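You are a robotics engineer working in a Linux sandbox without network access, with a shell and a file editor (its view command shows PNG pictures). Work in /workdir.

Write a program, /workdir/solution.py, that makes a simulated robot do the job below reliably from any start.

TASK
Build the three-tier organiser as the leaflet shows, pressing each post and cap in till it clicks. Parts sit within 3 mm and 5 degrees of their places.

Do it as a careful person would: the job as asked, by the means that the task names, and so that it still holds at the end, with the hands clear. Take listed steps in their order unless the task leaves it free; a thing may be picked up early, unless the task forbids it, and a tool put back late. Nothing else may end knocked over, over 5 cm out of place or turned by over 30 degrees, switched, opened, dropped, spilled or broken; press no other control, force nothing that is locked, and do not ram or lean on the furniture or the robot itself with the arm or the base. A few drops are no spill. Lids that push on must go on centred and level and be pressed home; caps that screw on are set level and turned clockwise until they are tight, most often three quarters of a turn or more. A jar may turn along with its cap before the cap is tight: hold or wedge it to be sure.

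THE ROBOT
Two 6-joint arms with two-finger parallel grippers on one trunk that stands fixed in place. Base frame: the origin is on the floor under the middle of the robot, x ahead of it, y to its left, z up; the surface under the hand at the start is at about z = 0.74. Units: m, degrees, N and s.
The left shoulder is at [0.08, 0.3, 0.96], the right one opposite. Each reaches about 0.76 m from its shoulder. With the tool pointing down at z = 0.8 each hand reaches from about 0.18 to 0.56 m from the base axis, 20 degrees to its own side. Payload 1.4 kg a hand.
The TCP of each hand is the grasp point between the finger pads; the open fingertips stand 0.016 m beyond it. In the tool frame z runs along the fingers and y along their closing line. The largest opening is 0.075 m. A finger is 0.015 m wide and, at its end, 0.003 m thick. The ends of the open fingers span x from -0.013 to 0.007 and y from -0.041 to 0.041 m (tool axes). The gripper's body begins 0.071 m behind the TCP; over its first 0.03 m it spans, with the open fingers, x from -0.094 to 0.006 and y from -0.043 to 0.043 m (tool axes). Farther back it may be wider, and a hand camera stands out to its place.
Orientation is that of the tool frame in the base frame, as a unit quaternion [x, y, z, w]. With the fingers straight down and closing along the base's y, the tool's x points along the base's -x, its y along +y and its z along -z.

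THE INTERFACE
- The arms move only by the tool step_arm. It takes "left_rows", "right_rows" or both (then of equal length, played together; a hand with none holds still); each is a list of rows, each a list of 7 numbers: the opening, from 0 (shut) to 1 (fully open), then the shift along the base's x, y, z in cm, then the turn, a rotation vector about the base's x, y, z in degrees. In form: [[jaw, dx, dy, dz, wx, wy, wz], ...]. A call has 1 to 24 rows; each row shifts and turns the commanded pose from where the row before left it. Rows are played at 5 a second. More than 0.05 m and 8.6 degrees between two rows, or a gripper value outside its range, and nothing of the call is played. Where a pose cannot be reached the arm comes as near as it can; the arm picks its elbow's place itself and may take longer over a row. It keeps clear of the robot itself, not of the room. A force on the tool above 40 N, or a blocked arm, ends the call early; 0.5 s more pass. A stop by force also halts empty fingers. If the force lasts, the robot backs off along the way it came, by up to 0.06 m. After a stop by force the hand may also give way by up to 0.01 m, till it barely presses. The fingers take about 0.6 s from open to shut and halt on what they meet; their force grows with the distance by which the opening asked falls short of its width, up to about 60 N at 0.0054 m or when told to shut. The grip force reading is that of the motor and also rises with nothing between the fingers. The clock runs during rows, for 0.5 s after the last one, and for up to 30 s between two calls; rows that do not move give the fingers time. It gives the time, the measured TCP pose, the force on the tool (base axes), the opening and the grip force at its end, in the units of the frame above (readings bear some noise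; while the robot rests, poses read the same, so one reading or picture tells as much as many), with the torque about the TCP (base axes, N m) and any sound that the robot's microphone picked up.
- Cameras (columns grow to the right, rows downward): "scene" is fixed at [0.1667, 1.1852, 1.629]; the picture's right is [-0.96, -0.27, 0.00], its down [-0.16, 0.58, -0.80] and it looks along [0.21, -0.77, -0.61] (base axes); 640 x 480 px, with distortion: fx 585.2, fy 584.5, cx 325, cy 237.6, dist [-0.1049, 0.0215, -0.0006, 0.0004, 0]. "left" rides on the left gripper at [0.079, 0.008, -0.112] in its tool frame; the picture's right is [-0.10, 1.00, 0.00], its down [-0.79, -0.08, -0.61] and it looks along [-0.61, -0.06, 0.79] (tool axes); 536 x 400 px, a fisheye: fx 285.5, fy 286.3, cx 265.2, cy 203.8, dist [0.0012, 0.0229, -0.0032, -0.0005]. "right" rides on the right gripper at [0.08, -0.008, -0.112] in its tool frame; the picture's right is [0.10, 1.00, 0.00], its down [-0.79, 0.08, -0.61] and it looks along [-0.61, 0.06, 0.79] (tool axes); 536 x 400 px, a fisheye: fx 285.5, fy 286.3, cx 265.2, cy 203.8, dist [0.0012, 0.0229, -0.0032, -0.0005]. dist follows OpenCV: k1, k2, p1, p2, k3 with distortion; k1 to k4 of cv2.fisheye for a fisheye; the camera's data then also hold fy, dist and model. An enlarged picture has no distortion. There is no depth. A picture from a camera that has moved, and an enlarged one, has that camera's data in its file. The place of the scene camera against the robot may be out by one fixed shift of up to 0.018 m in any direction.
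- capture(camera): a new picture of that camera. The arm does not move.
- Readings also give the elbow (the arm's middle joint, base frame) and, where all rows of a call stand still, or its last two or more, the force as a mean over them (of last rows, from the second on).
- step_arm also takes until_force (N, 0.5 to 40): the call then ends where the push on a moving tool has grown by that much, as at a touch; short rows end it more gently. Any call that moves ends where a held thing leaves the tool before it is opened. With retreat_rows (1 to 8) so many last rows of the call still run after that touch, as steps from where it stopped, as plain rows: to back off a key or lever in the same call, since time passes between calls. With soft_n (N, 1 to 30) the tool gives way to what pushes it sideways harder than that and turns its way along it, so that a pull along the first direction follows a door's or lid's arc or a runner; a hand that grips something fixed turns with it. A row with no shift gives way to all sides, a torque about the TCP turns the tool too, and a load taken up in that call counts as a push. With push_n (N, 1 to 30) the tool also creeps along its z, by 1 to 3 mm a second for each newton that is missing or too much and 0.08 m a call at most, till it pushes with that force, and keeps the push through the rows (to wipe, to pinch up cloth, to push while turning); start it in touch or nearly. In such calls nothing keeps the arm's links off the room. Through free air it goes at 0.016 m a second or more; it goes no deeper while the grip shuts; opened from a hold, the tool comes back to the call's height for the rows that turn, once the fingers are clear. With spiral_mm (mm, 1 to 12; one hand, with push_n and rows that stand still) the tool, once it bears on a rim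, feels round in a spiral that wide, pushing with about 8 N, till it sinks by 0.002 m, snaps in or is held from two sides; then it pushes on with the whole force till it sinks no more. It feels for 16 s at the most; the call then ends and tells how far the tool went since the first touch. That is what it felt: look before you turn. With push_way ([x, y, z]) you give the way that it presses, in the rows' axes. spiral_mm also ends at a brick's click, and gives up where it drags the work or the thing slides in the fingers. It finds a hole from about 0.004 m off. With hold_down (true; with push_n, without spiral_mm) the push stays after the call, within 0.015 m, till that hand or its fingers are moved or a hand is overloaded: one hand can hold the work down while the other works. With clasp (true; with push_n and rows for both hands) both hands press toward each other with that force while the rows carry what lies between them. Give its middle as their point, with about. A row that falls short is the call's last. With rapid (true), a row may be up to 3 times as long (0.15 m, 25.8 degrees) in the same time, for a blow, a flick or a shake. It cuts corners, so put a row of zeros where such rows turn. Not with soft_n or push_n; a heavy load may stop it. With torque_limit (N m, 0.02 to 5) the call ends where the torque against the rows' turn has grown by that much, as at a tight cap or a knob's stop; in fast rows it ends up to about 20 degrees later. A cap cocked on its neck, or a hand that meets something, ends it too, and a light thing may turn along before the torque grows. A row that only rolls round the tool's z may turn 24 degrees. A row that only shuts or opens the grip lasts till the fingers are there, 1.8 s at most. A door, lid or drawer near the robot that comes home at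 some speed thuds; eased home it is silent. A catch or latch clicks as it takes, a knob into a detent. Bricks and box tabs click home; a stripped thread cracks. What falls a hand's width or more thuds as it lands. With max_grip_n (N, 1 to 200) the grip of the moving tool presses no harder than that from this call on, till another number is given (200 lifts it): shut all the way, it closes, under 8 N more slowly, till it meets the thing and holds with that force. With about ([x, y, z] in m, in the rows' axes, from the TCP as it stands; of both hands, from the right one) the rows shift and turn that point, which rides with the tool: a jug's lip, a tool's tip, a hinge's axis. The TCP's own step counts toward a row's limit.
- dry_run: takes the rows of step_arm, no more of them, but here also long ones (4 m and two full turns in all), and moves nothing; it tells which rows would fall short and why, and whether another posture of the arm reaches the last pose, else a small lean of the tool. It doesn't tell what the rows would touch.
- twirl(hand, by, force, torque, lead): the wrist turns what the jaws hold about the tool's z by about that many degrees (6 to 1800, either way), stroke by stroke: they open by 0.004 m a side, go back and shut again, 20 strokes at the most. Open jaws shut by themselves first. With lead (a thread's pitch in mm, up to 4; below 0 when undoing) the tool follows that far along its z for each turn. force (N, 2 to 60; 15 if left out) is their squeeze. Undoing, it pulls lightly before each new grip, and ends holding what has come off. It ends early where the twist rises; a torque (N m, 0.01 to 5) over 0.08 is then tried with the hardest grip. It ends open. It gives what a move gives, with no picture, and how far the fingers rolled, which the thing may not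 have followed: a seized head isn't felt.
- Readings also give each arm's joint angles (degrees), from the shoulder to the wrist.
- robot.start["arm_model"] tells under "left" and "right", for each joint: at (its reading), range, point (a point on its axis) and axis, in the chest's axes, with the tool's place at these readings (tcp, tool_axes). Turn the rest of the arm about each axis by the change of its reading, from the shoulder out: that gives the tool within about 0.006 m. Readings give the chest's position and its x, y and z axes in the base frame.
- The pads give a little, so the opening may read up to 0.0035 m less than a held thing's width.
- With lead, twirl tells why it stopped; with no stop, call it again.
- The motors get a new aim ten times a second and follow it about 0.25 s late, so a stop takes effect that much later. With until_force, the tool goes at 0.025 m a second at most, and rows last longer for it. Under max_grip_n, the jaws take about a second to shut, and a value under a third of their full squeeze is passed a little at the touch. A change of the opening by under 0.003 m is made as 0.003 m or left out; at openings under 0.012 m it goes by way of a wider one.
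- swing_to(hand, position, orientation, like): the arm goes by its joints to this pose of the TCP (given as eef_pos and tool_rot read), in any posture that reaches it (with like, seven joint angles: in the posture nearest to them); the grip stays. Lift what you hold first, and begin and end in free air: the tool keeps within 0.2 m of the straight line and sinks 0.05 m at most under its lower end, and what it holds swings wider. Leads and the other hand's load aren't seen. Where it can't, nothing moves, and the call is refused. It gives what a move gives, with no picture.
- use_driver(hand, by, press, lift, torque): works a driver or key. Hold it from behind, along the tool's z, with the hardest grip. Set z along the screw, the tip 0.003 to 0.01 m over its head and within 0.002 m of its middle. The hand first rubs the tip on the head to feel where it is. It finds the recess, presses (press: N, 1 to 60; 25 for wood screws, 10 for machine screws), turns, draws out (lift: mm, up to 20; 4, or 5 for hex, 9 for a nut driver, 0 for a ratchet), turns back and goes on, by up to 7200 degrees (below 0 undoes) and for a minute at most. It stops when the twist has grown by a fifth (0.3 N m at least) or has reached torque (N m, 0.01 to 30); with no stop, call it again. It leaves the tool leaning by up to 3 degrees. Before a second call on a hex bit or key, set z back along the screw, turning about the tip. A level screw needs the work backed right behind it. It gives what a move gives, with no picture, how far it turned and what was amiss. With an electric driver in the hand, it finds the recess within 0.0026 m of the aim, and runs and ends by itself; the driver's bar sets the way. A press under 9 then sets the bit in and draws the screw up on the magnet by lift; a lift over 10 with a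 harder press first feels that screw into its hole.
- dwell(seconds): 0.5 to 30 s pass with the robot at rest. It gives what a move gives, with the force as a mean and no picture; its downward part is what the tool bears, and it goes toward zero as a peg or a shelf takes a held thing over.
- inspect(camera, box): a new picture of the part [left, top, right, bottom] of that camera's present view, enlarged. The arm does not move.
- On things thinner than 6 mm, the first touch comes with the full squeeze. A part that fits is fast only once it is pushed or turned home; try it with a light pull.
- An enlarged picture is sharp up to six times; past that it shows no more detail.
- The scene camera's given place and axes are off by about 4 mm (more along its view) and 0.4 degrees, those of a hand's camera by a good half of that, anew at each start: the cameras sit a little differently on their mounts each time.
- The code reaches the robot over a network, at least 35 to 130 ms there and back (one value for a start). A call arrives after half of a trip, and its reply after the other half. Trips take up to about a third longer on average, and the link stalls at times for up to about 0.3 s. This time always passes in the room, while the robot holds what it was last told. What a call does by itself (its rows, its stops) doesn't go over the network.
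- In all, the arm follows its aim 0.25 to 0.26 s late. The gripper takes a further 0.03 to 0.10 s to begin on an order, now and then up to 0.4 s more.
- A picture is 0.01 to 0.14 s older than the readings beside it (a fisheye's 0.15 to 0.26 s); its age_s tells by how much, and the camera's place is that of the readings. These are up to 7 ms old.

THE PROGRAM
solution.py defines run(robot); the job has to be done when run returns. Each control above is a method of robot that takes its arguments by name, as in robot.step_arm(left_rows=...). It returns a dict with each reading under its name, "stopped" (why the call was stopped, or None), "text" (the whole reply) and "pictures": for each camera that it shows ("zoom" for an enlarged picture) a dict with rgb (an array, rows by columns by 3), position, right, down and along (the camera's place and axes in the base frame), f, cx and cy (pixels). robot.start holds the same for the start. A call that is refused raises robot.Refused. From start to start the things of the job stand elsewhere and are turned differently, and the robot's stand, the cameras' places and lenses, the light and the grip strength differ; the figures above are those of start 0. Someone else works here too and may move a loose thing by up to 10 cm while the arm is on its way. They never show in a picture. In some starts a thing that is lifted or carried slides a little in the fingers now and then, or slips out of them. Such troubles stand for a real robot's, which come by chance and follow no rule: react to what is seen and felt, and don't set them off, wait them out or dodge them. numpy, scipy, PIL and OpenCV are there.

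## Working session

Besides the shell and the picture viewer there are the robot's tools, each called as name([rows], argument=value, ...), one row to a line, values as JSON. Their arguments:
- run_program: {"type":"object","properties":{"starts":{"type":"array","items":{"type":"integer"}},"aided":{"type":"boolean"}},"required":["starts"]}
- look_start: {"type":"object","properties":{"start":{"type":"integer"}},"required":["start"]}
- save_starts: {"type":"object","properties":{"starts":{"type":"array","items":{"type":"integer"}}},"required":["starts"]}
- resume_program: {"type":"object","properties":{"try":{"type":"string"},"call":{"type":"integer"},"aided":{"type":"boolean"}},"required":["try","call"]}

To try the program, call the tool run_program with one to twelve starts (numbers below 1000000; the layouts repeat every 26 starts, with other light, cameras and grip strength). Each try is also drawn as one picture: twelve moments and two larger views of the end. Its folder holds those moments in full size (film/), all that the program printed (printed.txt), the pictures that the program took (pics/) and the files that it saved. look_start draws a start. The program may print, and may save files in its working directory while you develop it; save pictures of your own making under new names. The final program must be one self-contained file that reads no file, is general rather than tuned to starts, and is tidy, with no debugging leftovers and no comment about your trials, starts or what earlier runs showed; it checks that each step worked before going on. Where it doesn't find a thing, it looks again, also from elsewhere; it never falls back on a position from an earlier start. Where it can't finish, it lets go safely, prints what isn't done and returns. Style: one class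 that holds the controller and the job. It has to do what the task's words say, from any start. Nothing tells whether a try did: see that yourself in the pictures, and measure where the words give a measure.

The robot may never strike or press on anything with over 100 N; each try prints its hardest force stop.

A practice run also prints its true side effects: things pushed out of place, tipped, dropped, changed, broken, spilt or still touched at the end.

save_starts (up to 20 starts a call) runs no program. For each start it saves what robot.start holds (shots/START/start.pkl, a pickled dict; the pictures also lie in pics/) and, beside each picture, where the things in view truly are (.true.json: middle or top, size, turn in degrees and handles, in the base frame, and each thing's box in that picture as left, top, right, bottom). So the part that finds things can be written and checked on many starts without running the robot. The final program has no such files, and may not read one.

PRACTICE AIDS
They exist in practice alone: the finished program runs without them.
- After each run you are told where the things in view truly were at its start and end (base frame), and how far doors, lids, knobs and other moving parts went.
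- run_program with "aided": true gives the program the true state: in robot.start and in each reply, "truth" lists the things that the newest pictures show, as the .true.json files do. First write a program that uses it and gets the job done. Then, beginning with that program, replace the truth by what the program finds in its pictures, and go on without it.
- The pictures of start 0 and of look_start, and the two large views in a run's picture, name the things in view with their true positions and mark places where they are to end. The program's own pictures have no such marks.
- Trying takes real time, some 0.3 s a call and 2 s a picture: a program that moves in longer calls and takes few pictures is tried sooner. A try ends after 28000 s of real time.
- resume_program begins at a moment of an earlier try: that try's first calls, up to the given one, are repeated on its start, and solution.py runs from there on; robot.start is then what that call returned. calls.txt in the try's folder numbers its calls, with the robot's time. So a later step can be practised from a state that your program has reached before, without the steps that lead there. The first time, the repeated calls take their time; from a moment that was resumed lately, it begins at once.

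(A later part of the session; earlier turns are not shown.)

View /workdir/pics/a.png

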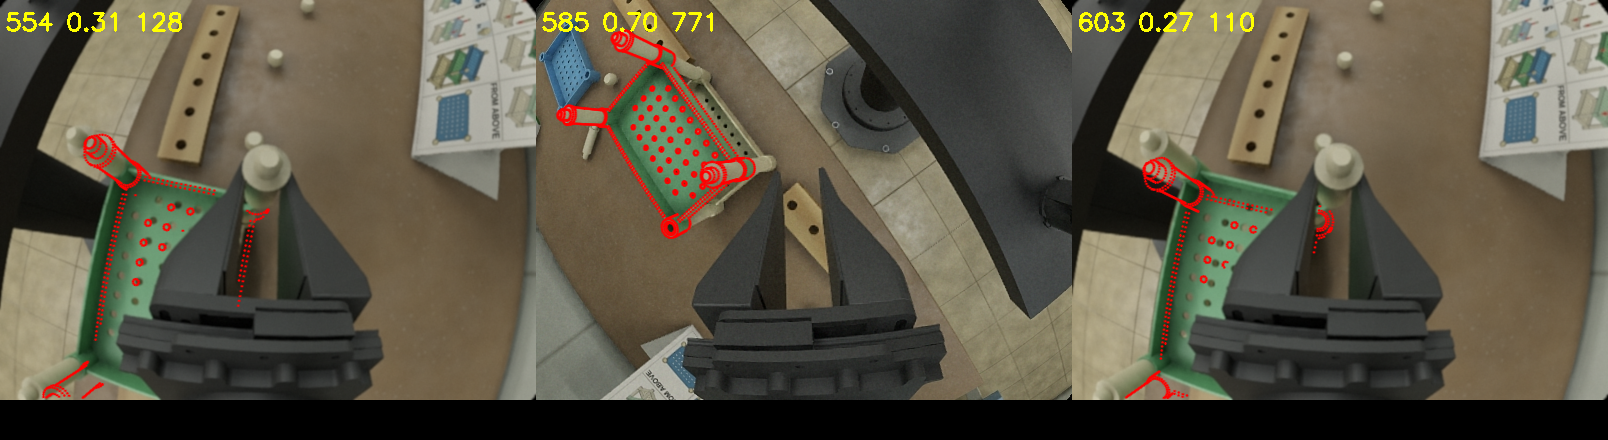

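```bash
cd /workdir && cat src/k_build.py src/j_handle.py
```

```text
    # ------------------------------------------------------------ building

    def record(self, kind, seat):
        """Adds a part to the model of the organiser."""
        self.built.append(Thing(kind, frame(None, seat[:3, 3])))
        self.base.shape = self.base.shape.joined(SHAPES[kind], seat[:3, 3])
        self.crown = (Shape() if kind in TRAYS else self.crown).joined(SHAPES[kind], seat[:3, 3])
        self.calibration.loosen_tray("cream", 0.001, 0.4)
        self.slack = 0.0

    def sight_base(self, hand, reach):
        return self.sight_tray(hand, self.capture(hand), self.base, reach)

    def press(self, hand, point, clicks):
        """Presses down ever harder until the count of clicks rises."""
        anchor = self.read_joints(hand)
        inward = unit((self.base.pose[:3, 3] - apply(self.tool(hand), point)) * [1, 1, 0])
        for force in PRESSES:
            if self.clicks == clicks:
                self.lean_on(hand, anchor, force * (0.03 * inward - Z), point)
                status(self, hand, force)

    def over_seat(self, hand, seat, height):
        """The tool's pose that holds its part at a height over a seat."""
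        return shifted(self.base.pose @ seat, height * Z) @ inverse(self.held[hand].pose)

    def seat_error(self, hand, seat):
        """How far the held part's peg, or each of its sockets, is from its place."""
        part = self.held[hand]
        points = SOCKETS if part.kind in TRAYS else np.zeros((1, 3))
        return apply(self.tool(hand) @ part.pose, points) - apply(self.base.pose @ seat, points)

    def aim(self, hand, seat, entry, offset):
        """Holds the part just over its seat, by what the hand's camera sees of both."""
        part = self.held[hand]
        self.approach(hand, outlooks(part.kind, self.over_seat(hand, seat, 0.0)[None], self.base.pose[:3, 3])[0])
        self.inspect_load(hand)
        before = self.base.pose
        if not self.sight_base(hand, 0.008):
            self.doubt_base()
            self.look(hand)
            if self.base.doubtful or apart(before, self.base.pose)[0] > 0.012:
                raise Trouble("the organiser is not where it was")
        for _ in range(3):
            self.settle(hand, shifted(self.over_seat(hand, seat, entry + 0.01), offset), part.pose[:3, 3], 0.0015)
            seen = self.inspect_load(hand, 0.003)
            if part.kind in LENGTH:
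                self.sight_base(hand, 0.004)
            if np.linalg.norm((self.seat_error(hand, seat) - offset)[:, :2], axis=1).max() < 0.003:
                break
        audit(self, hand, part)
        if not seen:
            raise Trouble(f"cannot make out the {NAMES[part.kind]} in the fingers")

    def lower_in(self, hand, seat, entry, offset):
        """Lowers the held part into its seat with a light push; tells whether it went in."""
        part = self.held[hand]
        point = part.pose[:3, 3]
        self.settle(hand, shifted(self.over_seat(hand, seat, entry + 0.0015), offset), point, 0.001, 0.0025)
        note("entry", self.seat_error(hand, seat).mean(0) * 1000)
        self.nudge(hand, shifted(self.over_seat(hand, seat, entry - 0.006), offset), point, touching=True)
        self.glide(hand, self.over_seat(hand, seat, 0.0), 0.003, touching=True)
        self.lean_on(hand, self.calibration.solve(hand, self.over_seat(hand, seat, 0.0)[None])[0], -3.0 * Z, point)
        if part.kind in TRAYS:
            self.inspect_load(hand, 0.004)
        note("height", self.seat_error(hand, seat)[:, 2] * 1000, self.seat_error(hand, seat).mean(0)[:2] * 1000)
        return self.seat_error(hand, seat)[:, 2].max() < 0.0045

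    def insert(self, move):
        """Brings the held part over its seat, lowers it in and, unless it is a tray, presses it till it clicks."""
        hand, part = move.hand, move.part
        planned = inverse(self.base.pose) @ move.place @ inverse(move.grasp.pose)
        seat = min(self.seats(part.kind), key=lambda s: apart(s, planned)[0])
        seat[:3, :3] = spin(Z, 180 * round(yaw_of(planned) / 180) if part.kind in TRAYS else yaw_of(planned))
        entry = PEG if part.kind in POST_LENGTH else TOP_PEG
        for offset in AIMS:
            self.aim(hand, seat, entry, offset)
            clicks, home = self.clicks, False
            with contextlib.suppress(Trouble):
                home = self.lower_in(hand, seat, entry, offset)
                if home and part.kind in LENGTH:
                    self.press(hand, part.pose[:3, 3], clicks)
                self.ease(hand, part.pose[:3, 3])
            if self.clicks > clicks if part.kind in LENGTH else home:
                self.release(hand)
                self.record(part.kind, seat)
                self.withdraw(hand)
                return
            note("MISSED")
            self.lift(hand, 0.025)
        raise Trouble(f"the {NAMES[part.kind]} does not go into its seat")

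    # ------------------------------------------------------------ the job

    def plan_site(self):
        """The next move that clears the building site or brings the cream tray there; None once it is ready."""
        if self.site is None:
            self.site = self.choose_site()
            note("site", self.site[:2, 3], yaw_of(self.site), len(self.in_the_site(self.site)))
        parts = sorted(self.in_the_site(self.site), key=lambda p: -self.spacing(p.kind, p.pose, (p,), 0.04))
        move = next(filter(None, (self.plan_by_stages(part, 9.0) or self.plan_aside(part) for part in parts)), None)
        turned = abs(wrap(yaw_of(self.base.pose) - yaw_of(self.site), 180))
        if move is None and (apart(self.base.pose, self.site)[0] > 0.015 or turned > 6):
            move = self.plan(self.base, [self.site], False) or self.plan_by_stages(self.base)
        return move

    def plan_part(self, kind):
        """The next move towards seating a part of this kind, by way of the table if there is no good direct one."""
        move = None
        for part in self.all(kind):
            move = self.plan(part, self.targets(part), True, move.cost if move else np.inf) or move
        if move is None or move.cost > 5.0:
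            direct = move
            for part in self.all(kind):
                limit = np.inf if move is None else move.cost + (move is direct)
                move = self.plan_by_stages(part, limit) or move
        for part in self.all(kind) + self.neighbours(kind):
            move = move or self.plan_aside(part)
        if move is None:
            self.slack = min(self.slack + 0.001, 0.005)
            for part in self.all(kind):
                self.forget(part)
            raise Trouble(f"there is no way to take a {NAMES[kind]}")
        return move

    def advance(self, kind):
        """Makes one move towards seating a part of this kind."""
        if self.last_seen or kind in self.missing():
            self.search(12 if not self.all(kind) or self.base.doubtful else 5)
        if not self.all(kind) or self.base.doubtful:
            raise Trouble(f"cannot find the {NAMES['cream' if self.base.doubtful else kind]}")
        move = None if self.built else self.plan_site()
        if move is None:
            self.site = self.base.pose
            move = self.plan_rescue() or self.plan_part(kind)
        note("move", show(self, move))
        try:
            self.pick(move)
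            (self.insert if move.building else self.lay_down)(move)
        except Trouble:
            move.part.setbacks.append((move.hand, move.grasp))
            raise

    def free_hands(self):
        """Lifts each hand clear and sets down what it still holds."""
        for hand in HANDS:
            part = self.held[hand]
            if part and not self.holds(hand):
                self.last_seen.append(apply(self.tool(hand), part.middle))
                self.held[hand] = None
                if part is self.base:
                    self.things.append(part)
                    part.pose, part.doubtful = self.calibration.tray(part.kind), True
            if self.clearance(hand, self.joints(hand), self.opening[hand], self.held[hand])[0] < 0.015:
                self.withdraw(hand)
            if self.held[hand]:
                move = self.plan_release(hand)
                if move is None:
                    raise Trouble(f"there is no room to put the {NAMES[part.kind]} down")
                self.lay_down(move)

    def get_ready(self):
        self.survey()
        self.search(12)
        self.base = self.thing("cream")
        if self.base is None:
            raise Trouble("cannot find the cream tray")

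    def build(self):
        if self.base is None:
            self.get_ready()
        for kind in SEAT_HEIGHT:
            attempts, troubled = 0, False
            while self.seats(kind):
                checkpoint(self, kind)
                done = len(self.built)
                try:
                    if troubled:
                        self.free_hands()
                    troubled = False
                    self.advance(kind)
                except Trouble as trouble:
                    note("TROUBLE", trouble)
                    troubled = True
                    if attempts >= PATIENCE:
                        raise
                attempts = 0 if len(self.built) > done else attempts + 1
                if attempts > 2 * PATIENCE:
                    raise Trouble(f"no headway with the {NAMES[kind]}")

    def let_go(self, hand):
        """Lowers what a hand holds until it rests on something, and leaves it there."""
        self.move(hand, "step_arm", until_force=8, **{hand + "_rows": [[0, 0, 0, -1.5, 0, 0, 0]] * 24})
        self.relax(hand)
        self.release(hand)
        self.withdraw(hand)

    def finish(self):
        """Puts down what the hands hold and moves them out of the way."""
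        for attempt in range(5):
            with contextlib.suppress(Trouble):
                for hand in HANDS:
                    if attempt > 2 and self.held[hand]:
                        self.let_go(hand)
                self.free_hands()
                for hand in HANDS:
                    self.park(hand)
                return

    def run(self):
        try:
            self.build()
        except Trouble as trouble:
            undone = [f"{len(self.seats(kind))} x {NAMES[kind]}" for kind in SEAT_HEIGHT if self.seats(kind)]
            print(f"Stopped, since {trouble}. Not fitted: {', '.join(undone)}.")
        else:
            print("The organiser is built; all posts and caps clicked.")
        finally:
            self.finish()


def run(robot):
    Organiser(robot).run()

    # ------------------------------------------------------------ taking and setting down

    def close_look(self, hand, shape, pose, margin):
        low, high = shape.bounds()
        return self.zoom(hand, apply(pose, np.stack(np.meshgrid(*zip(low, high)), -1).reshape(-1, 3)), margin)

    def relocate(self, hand, part, reach):
        """Measures a loose part anew from where the hand is, and tries whether it rests in another way."""
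        if part.kind in TRAYS:
            return self.sight_tray(hand, self.capture(hand), part, reach)
        view, camera = self.close_look(hand, part.shape, part.pose, reach + 0.004), self.camera(hand)
        if view is None:
            return False
        guesses = [part.pose] + (part.other_poses() if reach > 0.007 and not self.in_holder(part) else [])
        fits = [fit_part(view, part.shape, inverse(camera) @ guess, resting_prior(guess, reach, 10, 0.0015, 1.5),
                         reach, self.in_the_way(hand, part)) for guess in guesses]
        fit = max(fits, key=lambda f: f.score + 0.08 * (f is fits[0]))
        note("relocate", part.kind, part.attitude, round(fits[0].score, 2), fits.index(fit), round(fit.score, 2), round(fit.count), ((camera @ fit.pose) - part.pose)[:3, 3] * 1000)
        if fit.score < 0.48 or fit.count < 18:
            return False
        self.locate(hand, part, fit.pose)
        return True

    def confirm(self, hand, part, reach):
        """Makes sure that a loose part is where it is thought to be; if not, it has to be searched for."""
        if not self.relocate(hand, part, reach):
            if part is self.base:
                self.doubt_base()
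            else:
                self.forget(part)
            raise Trouble(f"the {NAMES[part.kind]} is not where it was")

    def doubt_base(self):
        self.base.doubtful = True
        self.last_seen.append(self.base.middle)

    def holds(self, hand):
        return self.reading[hand + "_opening"] > 0.45 * self.grip[hand].width

    def inspect_load(self, hand, reach=0.006):
        """Measures how the held part sits in the fingers; tells whether it could be made out."""
        part, mount = self.held[hand], self.calibration.camera_in_tool(hand)
        if not self.holds(hand):
            raise Trouble(f"the {NAMES[part.kind]} has left the fingers")
        view = self.close_look(hand, part.shape, self.tool(hand) @ part.pose, reach + 0.004)
        others, best = self.in_the_way(hand, part), None
        for shift, degrees in SLIDES:
            guess = frame(spin(Y, degrees), shift) @ part.pose
            prior = held_prior(guess, [0.004, 0.001, 0.004], [1.5, 6.0, 1.5])
            fit = (fit_tray(view, part.kind, inverse(mount) @ guess, prior, reach, others) if part.kind in TRAYS
                   else fit_part(view, part.shape, inverse(mount) @ guess, prior, reach, others))
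            best = fit if best is None or fit.score > best.score + 0.03 else best
            if best.score > 0.55:
                break
        note("load", part.kind, round(best.score, 2), round(best.count), (mount @ best.pose @ inverse(part.pose))[:3, 3] * 1000, np.degrees(turn_of(mount @ best.pose @ inverse(part.pose))))
        if best.score > 0.4:
            part.pose = mount @ best.pose
        return best.score > 0.4

    def pick(self, move):
        hand, part, grasp = move.hand, move.part, move.grasp
        self.park(OTHER[hand])
        self.set_opening(hand, grasp.opening)
        relative = inverse(part.pose) @ move.pick
        hover = max(HOVER, apply(part.pose, LENGTH.get(part.kind, 0.0) * Z)[2] - move.pick[2, 3] + 0.022)
        self.approach(hand, shifted(move.pick, hover * Z))
        for height, reach in ((hover - 0.012, 0.014), (0.024, 0.005)):
            self.confirm(hand, part, reach)
            goal = part.pose @ relative
            distance, angle = apart(goal, move.pick)
            if distance > 0.02 or angle > 12:
                raise Trouble(f"the {NAMES[part.kind]} has moved")
            self.settle(hand, shifted(goal, height * Z), across=0.0016, along=0.004)
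        self.creep(hand, shifted(goal, 0.005 * Z), 0.012)
        for _ in range(3):
            self.nudge(hand, goal, np.zeros(3), touching=True)
            miss = (self.tool(hand) - goal)[:3, 3]
            if miss[2] < 0.0015:
                break
        note("settled", miss * 1000)
        if miss[2] > 0.006 or abs(miss @ goal[:3, 1]) > 0.006:
            raise Trouble(f"the fingers did not get round the {NAMES[part.kind]}")
        seat = inverse(self.tool(hand)) @ part.pose
        width = self.set_opening(hand, 0.0)
        note("width", width, self.reading[hand + "_gripper_force"])
        if not 0.45 * grasp.width < width < grasp.width + 0.003:
            self.set_opening(hand, grasp.opening)
            raise Trouble(f"the fingers did not shut on the {NAMES[part.kind]}")
        self.things.remove(part)
        self.held[hand], self.grip[hand] = part, grasp
        slip = apply(seat, relative[:3, 3]) * [1, 0, 1]
        part.pose = shifted(inverse(grasp.pose), slip + grasp.draw * Y)
        self.lift(hand, HOVER)
        self.inspect_load(hand)

    def release(self, hand):
        part = self.held[hand]
        part.pose = self.tool(hand) @ part.pose
        self.held[hand] = None
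        self.set_opening(hand, self.grip[hand].opening)
        return part

    def withdraw(self, hand):
        self.nudge(hand, shifted(self.tool(hand), 0.008 * Z), np.zeros(3), touching=True)
        self.lift(hand, HOVER - 0.008)
        self.relax(hand)

    def lay_down(self, move):
        hand, part, target = move.hand, move.part, move.place @ inverse(move.grasp.pose)
        self.approach(hand, shifted(target @ inverse(part.pose), 0.04 * Z))
        self.inspect_load(hand)
        goal = target @ inverse(part.pose)
        self.settle(hand, shifted(goal, 0.012 * Z), across=0.003, along=0.003)
        self.glide(hand, shifted(goal, -0.002 * Z), 0.004, touching=True)
        for _ in range(2):
            if (self.tool(hand) - goal)[2, 3] > 0.001:
                self.nudge(hand, shifted(goal, -0.002 * Z), np.zeros(3), touching=True)
        self.ease(hand, np.zeros(3))
        self.release(hand)
        part.pose, part.setbacks, part.sighting = target, [], None
        part.come_to_rest()
        self.things.append(part)
        if part.kind in TRAYS:
            self.calibration.place_tray(part.kind, target)
        self.withdraw(hand)
        self.confirm(hand, part, 0.01)
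```

```bash
cd /workdir && cat src/g_see.py src/d_calib.py
```

```text
    # ------------------------------------------------------------ seeing

    def picture(self, name):
        return self.reading["pictures"][name]

    def capture(self, hand):
        self.reading["pictures"] = self.call("capture", camera=hand)["pictures"]
        view = View(self.picture(hand))
        rows, columns = np.mgrid[:view.height, :view.width]
        view.usable[np.hypot(columns - view.centre[0], rows - view.centre[1]) > 1.08 * view.focal[0]] = 0
        self.lens[hand] = view
        return view

    def zoom(self, hand, points, margin=0.008):
        """An enlarged picture of points in the base frame; None if the camera cannot see there."""
        lens = self.lens[hand]
        points = apply(inverse(self.camera(hand)), np.reshape(points, (-1, 3)))
        pixels = lens.project(points)
        pad = lens.focal[0] * margin / np.linalg.norm(points, axis=1).min()
        size = np.array([lens.width, lens.height])
        low, high = np.clip(pixels.min(0) - pad, 0, size), np.clip(pixels.max(0) + pad, 0, size)
        if (high - low).min() < 8:
            return None
        grow = np.maximum(70 - (high - low), 0) / 2
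        box = np.r_[np.maximum(low - grow, 0), np.minimum(high + grow, size)]
        self.reading["pictures"] = self.call("inspect", camera=hand, box=[int(v) for v in box])["pictures"]
        return View(self.picture("zoom"))

    def in_the_way(self, hand, *apart_from):
        """Shapes that can hide something, with their poses in the hand's camera."""
        into = inverse(self.camera(hand))
        in_camera = inverse(self.calibration.camera_in_tool(hand))
        others = [(gripper_shape(self.reading[hand + "_opening"]), in_camera)]
        if self.held[hand] and self.held[hand] not in apart_from:
            others.append((self.held[hand].shape, in_camera @ self.held[hand].pose))
        return others + [(thing.shape, into @ thing.pose) for thing in self.things if thing not in apart_from]

    def find_fingers(self, hand):
        """Measures where the camera sits against the fingers."""
        opening = self.reading[hand + "_opening"]
        view = self.zoom(hand, apply(self.tool(hand), [[0.007, side * (opening / 2 + 0.02), z]
                                                       for side in (-1, 1) for z in (FINGERTIP, -0.035)]))
        shape, mount = gripper_shape(opening), self.calibration.mounts[hand]
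        shape.boxes = shape.boxes[:0]
        fit = Fit(view, shape, inverse(mount), spread(0.003, 0.2), 0.008, -np.ones(3))
        note("fingers", hand, round(fit.score, 2), (mount @ fit.pose)[:3, 3] * 1000)
        if fit.score > 0.5:
            self.calibration.finger_shift[hand] = (mount @ fit.pose)[:3, 3]
        return fit.score > 0.5

    def colours(self, hand, view):
        """Colour maps of a picture; the gripper and what it holds are marked as unusable."""
        for shape, pose in self.in_the_way(hand, *self.things):
            view.usable[silhouette(view, shape, pose, 0.003)] = 0
        chart = Chart(view, self.camera(hand), TABLE)
        points = Chart.points(TABLE)
        likely = chart.seen & (np.abs(points[..., 0] - 0.5) < 0.2) & (np.abs(points[..., 1]) < 0.6)
        likely = likely if likely.sum() > min(300, 0.3 * chart.seen.sum()) else chart.seen
        if likely.sum() < 50:
            return None
        table = np.zeros(view.usable.shape, bool)
        table[tuple(np.round(chart.pixels[likely]).astype(int).T[::-1])] = True
        red = np.log((view.rgb[..., 0] + 8) / (view.rgb[..., 1] + 8))
        warm = np.percentile(red[table], 75)
        return colour_maps(view, table & (np.abs(red - warm) < 0.05))

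    def all(self, kind):
        return [thing for thing in self.things if thing.kind == kind]

    def thing(self, kind):
        return next(iter(self.all(kind)), None)

    def top_tray(self):
        return [part.kind for part in [self.base] + self.built if part.kind in TRAYS][-1]

    def forget(self, thing):
        self.things.remove(thing)
        self.last_seen.append(thing.middle)

    def locate(self, hand, thing, seen):
        """Takes a thing's pose from what a hand's camera sees, and keeps the sighting for better calibrations."""
        thing.sighting = hand, self.joints(hand), seen
        thing.pose = self.camera(hand) @ seen
        return thing

    def add(self, thing):
        self.things.append(thing)
        half = np.array(FOOTPRINT[thing.kind]) / 2 if thing.kind not in LENGTH else np.zeros(2)
        self.ground += [(thing.middle + thing.pose[:3, :2] @ (half * [i, j]))[:2] for i in (-1, 1) for j in (-1, 1)]
        return thing

    def shown_share(self, hand, view, thing, twin=None):
        """How much of a thing's edges the picture can show."""
        pose = inverse(self.camera(hand)) @ thing.pose
        shown = view.outline(thing.shape, pose, self.in_the_way(hand, thing, twin))[4].sum()
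        return shown / thing.shape.edges(inverse(pose)[:3, 3])[3].sum()

    def sight_tray(self, hand, view, tray, reach):
        """Fits a tray that rests on the table and lets the calibration learn from it; tells whether it was found."""
        camera, q = self.camera(hand), self.joints(hand)
        start = inverse(camera) @ tray.pose
        distance = np.linalg.norm(start[:3, 3])
        if distance > TRAY_RANGE:
            return False
        tilt = 0.6 if self.sightings[hand] > 3 else 3.0
        fit = fit_tray(view, tray.kind, start, resting_prior(tray.pose, 0.015, 6, 0.004 * tilt, tilt), reach,
                       self.in_the_way(hand, tray), self.crown if tray is self.base and self.built else None)
        note("sight", tray.kind, round(fit.score, 2), round(fit.count), (self.camera(hand) @ fit.pose - tray.pose)[:3, 3] * 1000)
        found = camera @ fit.pose
        glimpse = fit.count > 40 and fit.score > 0.57 and apart(found, tray.pose)[0] < 0.007 and reach < 0.009
        if not glimpse and (fit.score < np.interp(distance, [0.35, 0.5], [0.48, 0.57]) or fit.count < 90):
            return False
        if angle_between(found[:3, 2], Z) > 3 * tilt + 1:
            return False
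        if not self.calibration.observe(hand, q, tray.kind, fit):
            self.calibration.place_tray(tray.kind, found)
            if not self.calibration.observe(hand, q, tray.kind, fit):
                if fit.score < 0.65 or fit.count < 250:
                    return False
                note("REMARK recalibrating", hand)
                self.calibration.loosen_arm(hand, 0.5)
                if not self.calibration.observe(hand, q, tray.kind, fit):
                    return False
        self.sightings[hand] += 1
        tray.pose, tray.doubtful = self.camera(hand) @ fit.pose, False
        return True

    def look_for_trays(self, hand, view, maps):
        for kind in TRAYS:
            if any(part.kind == kind for part in self.built) or any(t and t.kind == kind for t in self.held.values()):
                continue
            known = self.thing(kind)
            if known:
                known.pose = self.calibration.tray(kind)
                if self.shown_share(hand, view, known) < 0.4 or self.sight_tray(hand, view, known, 0.01):
                    continue
            top = self.top_tray() if known is self.base and self.built else kind
            chart = Chart(view, self.camera(hand), TABLE + 0.015 + SEAT_HEIGHT.get(top, 0.0) * (top != kind))
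            for _, x, y, yaw in chart.matches(chart.draw(maps[top]), kind, 0.3, 2, 0.07):
                tray = known or Thing(kind, None)
                before, tray.pose = tray.pose, tray_on_table(kind, x, y, yaw)
                if known:
                    tray.pose = tray_on_table(kind, x, y, yaw_of(before) + wrap(yaw - yaw_of(before), 180))
                else:
                    self.calibration.place_tray(kind, tray.pose)
                if self.sight_tray(hand, view, tray, 0.014):
                    if not known:
                        self.add(tray)
                    break
                tray.pose = before

    def look_for_holders(self, hand, view, maps):
        """The holes give a holder's place up to their pitch; its ends settle the rest."""
        camera = self.camera(hand)
        chart = Chart(view, camera, TABLE + 0.018)
        layer = chart.draw(np.maximum(maps["holder"], 0.6 * (1 - maps["bare"])))
        posts = cv2.morphologyEx(np.uint8(maps["cream"] > 0.5), cv2.MORPH_OPEN, np.ones((5, 5)))
        clear = view.without(cv2.dilate(posts, np.ones((3, 3))))
        patch = np.array([(x, y, 0) for x in (0.008, 0.014, 0.02) for y in (-0.018, -0.012, 0.012, 0.018)])

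        def ends(pose):
            return sum(side * (2 * layer - chart.seen)[Chart.cells(apply(pose, end * (0.14 * X - side * patch)))].mean()
                       for end in (-1, 1) for side in (-1, 1))

        for _, x, y, yaw in chart.matches(layer, "holder", 0.3, 3, 0.13):
            holder = Thing("holder", resting_pose("holder", "upright", x, y, yaw))
            known = next((t for t in self.all("holder") if np.linalg.norm(t.middle - holder.middle) < 0.16), None)
            if self.shown_share(hand, view, holder, known) < 0.5 or self.coverage(hand, view, maps["holder"], holder,
                                                                                 known)[0] < 0.15:
                continue

            def fitted(pose, reach):
                return Fit(clear, holder.shape, inverse(camera) @ pose, resting_prior(pose, 0.02, 6, 0.003), reach,
                           TINTS["holder"], self.in_the_way(hand, known))

            fit = max((fitted(holder.pose @ frame(None, slide * X), 0.012) for slide in (0, -0.016, 0.016)),
                      key=lambda f: f.score)
            pose = max((camera @ fit.pose @ frame(None, i * HOLDER_PITCH * X) for i in range(-2, 3)), key=ends)
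            fit = fitted(pose, 0.005)
            holder.pose = camera @ fit.pose
            bare, share = self.coverage(hand, view, maps["bare"], holder, known)
            if fit.score > 0.45 and fit.count > 45 and ends(pose) > 1.0 and bare < 0.15 and share > 0.5:
                self.locate(hand, known or self.add(holder), fit.pose)

    def coverage(self, hand, view, layer, thing, twin=None):
        """Mean of a colour map over what the picture shows of a thing, and the share that it shows."""
        into = inverse(self.camera(hand))
        mask = silhouette(view, thing.shape, into @ thing.pose)
        middle = view.project(apply(into, thing.middle))
        if len(rows) < 12 or not view.shows(middle, 8)[0]:
            return 0.0, 0.0
        pick = self.random.choice(len(rows), min(len(rows), 200), replace=False)
        rows, columns = rows[pick], columns[pick]
        points = view.rays(np.column_stack([columns, rows])) * (np.linalg.norm(apply(into, thing.middle)) - 0.012)
        shown = view.usable[rows, columns] > 0
        for shape, pose in self.in_the_way(hand, thing, twin):
            shown &= ~shape.hides(inverse(pose)[:3, 3], apply(inverse(pose), points), 0.002)
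        return (float(layer[rows[shown], columns[shown]].mean()) if shown.any() else 0.0), float(shown.mean())

    def look_for_standing_posts(self, hand, view, maps):
        camera = self.camera(hand)
        for holder in self.all("holder"):
            for hole in sorted(apply(holder.pose, HOLDER_HOLES), key=lambda p: np.linalg.norm(p - camera[:3, 3])):
                if any(t.kind in POST_LENGTH and np.linalg.norm(t.pose[:2, 3] - hole[:2]) < 0.02 for t in self.things):
                    continue
                post = Thing("long", frame(None, hole - PEG * Z))
                cream, share = self.coverage(hand, view, maps["cream"], post)
                if cream > 0.6 and share > 0.6:
                    fit = Fit(view, post.shape, inverse(camera) @ post.pose, spread([0.003, 0.003, 0.002], 1.5),
                              0.005, TINTS["cream"], self.in_the_way(hand))
                    if fit.score > 0.45:
                        self.add(self.locate(hand, post, fit.pose))

    def identify(self, hand, view, guesses):
        """The small part, among guessed ones, that fits an enlarged picture best."""
        camera, others = self.camera(hand), self.in_the_way(hand)
        maps = self.colours(hand, view)
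        best, best_score = None, 0.0
        for guess in guesses if maps else ():
            fit = fit_part(view, guess.shape, inverse(camera) @ guess.pose,
                           resting_prior(guess.pose, 0.01, 12, 0.001), 0.012, others, 1)
            self.locate(hand, guess, fit.pose)
            cream, share = self.coverage(hand, view, maps["cream"], guess)
            score = fit.score if cream > 0.4 and share > 0.6 and fit.count > 20 else 0.0
            if score > best_score:
                best, best_score = guess, score
        return best if best_score > 0.5 else None

    def look_for_loose_parts(self, hand, view, maps):
        camera = self.camera(hand)
        cream = maps["cream"].copy()
        for thing in self.things:
            if thing.kind in LENGTH or thing.kind == "cream":
                cream[silhouette(view, thing.shape, inverse(camera) @ thing.pose, 0.004)] = 0
        chart = Chart(view, camera, TABLE + 0.012)
        layer = chart.draw(cream)
        for kind in ("short", "cap"):
            for _, x, y, yaw in chart.matches(layer, kind, 0.55, 6, 0.02 if kind == "cap" else 0.028):
                cell = Chart.cells(np.array([x, y]))
                if layer[cell] < 0.3 or self.clutter[cell] < 0 or math.hypot(*(camera[:2, 3] - [x, y])) > 0.36:
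                    continue
                guesses = likenesses(kind, x, y, yaw)
                close = self.zoom(hand, apply(guesses[0].pose, [0 * Z, LENGTH[guesses[0].kind] * Z]), 0.028)
                part = close and self.identify(hand, close, guesses)
                if part and all(np.linalg.norm(t.middle - part.middle) > 0.015 for t in self.things):
                    self.add(part)
                    layer *= 1 - chart.draw(silhouette(view, part.shape, inverse(camera) @ part.pose, 0.005))

    def look(self, hand):
        """Updates the picture of the table from where the hand is."""
        view = self.capture(hand)
        maps = self.colours(hand, view)
        if not maps:
            return
        self.look_for_trays(hand, view, maps)
        if self.sightings[hand] < 2:
            return
        for thing in [t for t in self.things if t is not self.base]:
            if thing.kind in TRAYS:
                thing.pose = self.calibration.tray(thing.kind)
            elif thing.sighting:
                thing.pose = self.calibration.camera(*thing.sighting[:2]) @ thing.sighting[2]
            bare, share = self.coverage(hand, view, maps["bare"], thing)
            if bare > 0.75 and share > 0.7 and thing.kind != "holder":
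                note("gone", thing.kind, thing.middle)
                self.forget(thing)
        self.look_for_holders(hand, view, maps)
        self.look_for_standing_posts(hand, view, maps)
        self.look_for_loose_parts(hand, view, maps)
        chart = Chart(view, self.camera(hand), TABLE)
        self.white += chart.draw(maps["white"])
        self.bare += chart.draw(np.maximum(maps["bare"], maps["cream"] * (1 - maps["white"])))
        for tray in (thing for thing in self.things if thing.kind in TRAYS):
            self.white *= site_gap(tray.pose, Chart.points(TABLE).reshape(-1, 3)).reshape(Chart.SIZE) > 0.012
        blocked = np.uint8((self.white > 0.5 + 2 * self.bare) & (Chart.points(TABLE)[..., 0] > 0.58))
        blocked = cv2.morphologyEx(cv2.morphologyEx(blocked, cv2.MORPH_OPEN, np.ones((3, 3))),
                                   cv2.MORPH_CLOSE, np.ones((15, 15)))
        self.clutter = Chart.CELL * (cv2.distanceTransform(1 - blocked, cv2.DIST_L2, 3)
                                     - cv2.distanceTransform(blocked, cv2.DIST_L2, 3))

    def survey(self):
        """Looks over the whole table with each hand in turn."""
        for hand in HANDS[::-1]:
            self.park(OTHER[hand])
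            self.set_opening(hand, 0.03)
            measured = self.find_fingers(hand)
            for outlook in OUTLOOKS:
                self.travel(hand, outlook)
                measured = measured or self.find_fingers(hand)
                self.look(hand)

    def missing(self):
        """The kinds of part of which fewer are known than are still needed."""
        needed = {kind: (1 if kind in TRAYS else 4) - sum(part.kind == kind for part in self.built) for kind in NAMES}
        return [kind for kind in NAMES if sum(not thing.doubtful for thing in self.all(kind)) < needed[kind]]

    def best_outlook(self, hand, interest):
        """A posture from which the hand's camera sees much that is of interest: worth, joints, spots seen."""
        q = self.random.uniform([-50, -15, 45, 0, 55, -100], [65, 50, 125, 0, 125, 100], (300, 6))
        q[:, 3] = 180 - q[:, 1] - q[:, 2] - self.random.uniform(-35, 30, len(q))
        height = self.calibration.tools(hand, q)[:, 2, 3] - TABLE
        q = q[(joint_room(q) > 3) & (height > 0.1) & (height < 0.3)]
        options, lens = [(0.0, None, None)], self.lens[hand]
        for posture in q[self.clearance(hand, q, 0.02) > 0.035]:
            camera = self.calibration.camera(hand, posture)
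            points, eye = apply(inverse(camera), SPOTS), camera[:3, 3]
            seen = lens.shows(lens.project(points), 25) & (points[:, 2] > 0.05)
            seen &= np.linalg.norm(SPOTS[:, :2] - eye[:2], axis=1) < min(0.3, 1.1 * (eye[2] - TABLE))
            for shape, pose in [(gripper_shape(0.02), self.calibration.tools(hand, posture)[0])] + [
                    (tray.shape, tray.pose) for tray in self.all("cream") if not tray.doubtful]:
                seen[seen] = ~shape.hides(apply(inverse(pose), eye), apply(inverse(pose), SPOTS[seen]), 0.004)
            options.append((interest @ seen, posture, seen))
        return max(options, key=lambda option: option[0])

    def search(self, looks):
        """Looks from new places, first near where things were last seen, until nothing is missing."""
        interest = np.where(np.abs(SPOTS[:, 0] - 0.47) < 0.25, 0.05, 0.015)
        for place in self.last_seen:
            interest = interest + np.exp(-(np.linalg.norm((SPOTS - place)[:, :2], axis=1) / 0.12) ** 2)
        for _ in range(looks):
            if not self.missing():
                break
            (_, posture, seen), hand = max(((self.best_outlook(hand, interest), hand) for hand in HANDS),
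                                           key=lambda option: option[0][0])
            note("search", self.missing(), hand, posture)
            if posture is not None:
                interest = interest * np.where(seen, 0.25, 1.0)
                self.park(OTHER[hand])
                self.set_opening(hand, 0.02)
                self.travel(hand, posture)
                self.look(hand)
        self.last_seen = self.last_seen if self.missing() else []


# ---------------------------------------------------------------- where the hands truly are

TRAYS = ("cream", "green", "blue")
PLAY = np.array([0.17, 0.03, 0.01, 0.02, 0.07, 0.04])


def tray_on_table(kind, x, y, yaw):
    return frame(spin(Z, yaw), (x, y, TABLE + (FOOT if kind == "cream" else 0.0)))


class Calibration:
    """Kalman filter over each arm's errors and the places of the trays that rest on the table.

    An arm has joint offsets (6), sag under the hand's weight (6), and a shift and turn of its base (6)
    and of its camera (6); a tray has x, y and yaw.
    """

    ARM_SIGMA = np.r_[0.7, 1.0, 1.0, 2.0, 2.0, 3.0, 0.0, 1.0, 1.0, 2.0, 3.0, 2.0,
                      [0.005] * 3, [0.006] * 3, [0.003] * 3, [0.005] * 3]

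    def __init__(self, mounts):
        self.mounts = mounts
        self.finger_shift = {hand: np.zeros(3) for hand in HANDS}
        self.slots = {"left": np.arange(24), "right": np.arange(24, 48)}
        self.slots.update({kind: np.arange(48, 51) + 3 * i for i, kind in enumerate(TRAYS)})
        self.state = np.zeros(57)
        self.covariance = np.diag(np.r_[self.ARM_SIGMA, self.ARM_SIGMA, np.ones(9)] ** 2)

    def errors(self, hand, values=None):
        e = self.state[self.slots[hand]] if values is None else values
        base = frame(None, arm_base(hand))
        return e[:6], e[6:12], nudged(base, e[12:18]) @ inverse(base), nudged(np.eye(4), e[18:])

    @staticmethod
    def load(hand, q):
        """The lever of the hand's weight about each joint."""
        poses, places, axes = arm_chain(hand, q)
        centre = poses[:, :3, 3] + poses[:, :3, :3] @ [-0.04, 0.0, -0.1]
        return (np.cross(centre[:, None] - places, -Z) * axes).sum(2)

    def flange(self, hand, q, values=None):
        offsets, sag, base, mount = self.errors(hand, values)
        return base @ arm_chain(hand, q + offsets + sag * self.load(hand, q))[0] @ mount

    def links(self, hand, q):
        """The elbow, the forearm's end, the wrist's hub and the way that its motor stands out."""
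        offsets, sag, base, _ = self.errors(hand)
        _, places, axes = arm_chain(hand, q + offsets + sag * self.load(hand, q))
        return (*(apply(base, places[:, i]) for i in (2, 3, 4)), SIDE[hand] * axes[:, 4])

    def camera(self, hand, q, values=None):
        return self.flange(hand, q, values)[0] @ self.mounts[hand]

    def camera_in_tool(self, hand):
        return shifted(self.mounts[hand], -self.finger_shift[hand])

    def tools(self, hand, q):
        return self.flange(hand, q) @ frame(None, self.finger_shift[hand])

    def solve(self, hand, poses):
        """Joint readings at which the tool truly has these poses."""
        offsets, sag, base, mount = self.errors(hand)
        q = arm_solve(hand, inverse(base) @ poses @ inverse(mount @ frame(None, self.finger_shift[hand])))
        return q - offsets - sag * self.load(hand, q - offsets)

    def tray(self, kind):
        return tray_on_table(kind, *self.state[self.slots[kind]])

    def place_tray(self, kind, pose):
        slot = self.slots[kind]
        self.state[slot] = pose[0, 3], pose[1, 3], yaw_of(pose)
        self.covariance[slot, :] = self.covariance[:, slot] = 0.0
        self.loosen_tray(kind, 0.05, 15.0)

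    def loosen_tray(self, kind, shift, degrees):
        slot = self.slots[kind]
        self.covariance[slot, slot] += np.array([shift, shift, degrees]) ** 2

    def loosen_arm(self, hand, share):
        slot = self.slots[hand]
        self.covariance[slot, slot] += (share * self.ARM_SIGMA) ** 2

    def observe(self, hand, q, kind, fit, gate=30.0):
        """Takes in a tray's pose in a hand's camera, unless it is too far from what was expected."""
        slot = np.r_[self.slots[hand], self.slots[kind]]

        def miss(values):
            expected = inverse(self.camera(hand, q, values[:24])) @ tray_on_table(kind, *values[24:])
            return change_between(fit.pose, expected)

        noise = np.linalg.inv(fit.information + spread(0.02, 10)) + np.linalg.inv(spread(0.0007, 0.2))
        state = self.state.copy()
        for _ in range(3):
            here = miss(state[slot])
            slope = np.column_stack([miss(state[slot] + step) - here for step in 1e-5 * np.eye(27)]) * 1e5
            shared = self.covariance[:, slot] @ slope.T
            weight = np.linalg.inv(slope @ shared[slot] + noise)
            surprise = -here - slope @ (self.state - state)[slot]
            state = self.state + shared @ weight @ surprise
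        if surprise @ weight @ surprise > gate:
            return False
        self.state = state
        self.covariance = self.covariance - shared @ weight @ shared.T
        self.loosen_arm(hand, 0.015)
        return True
```

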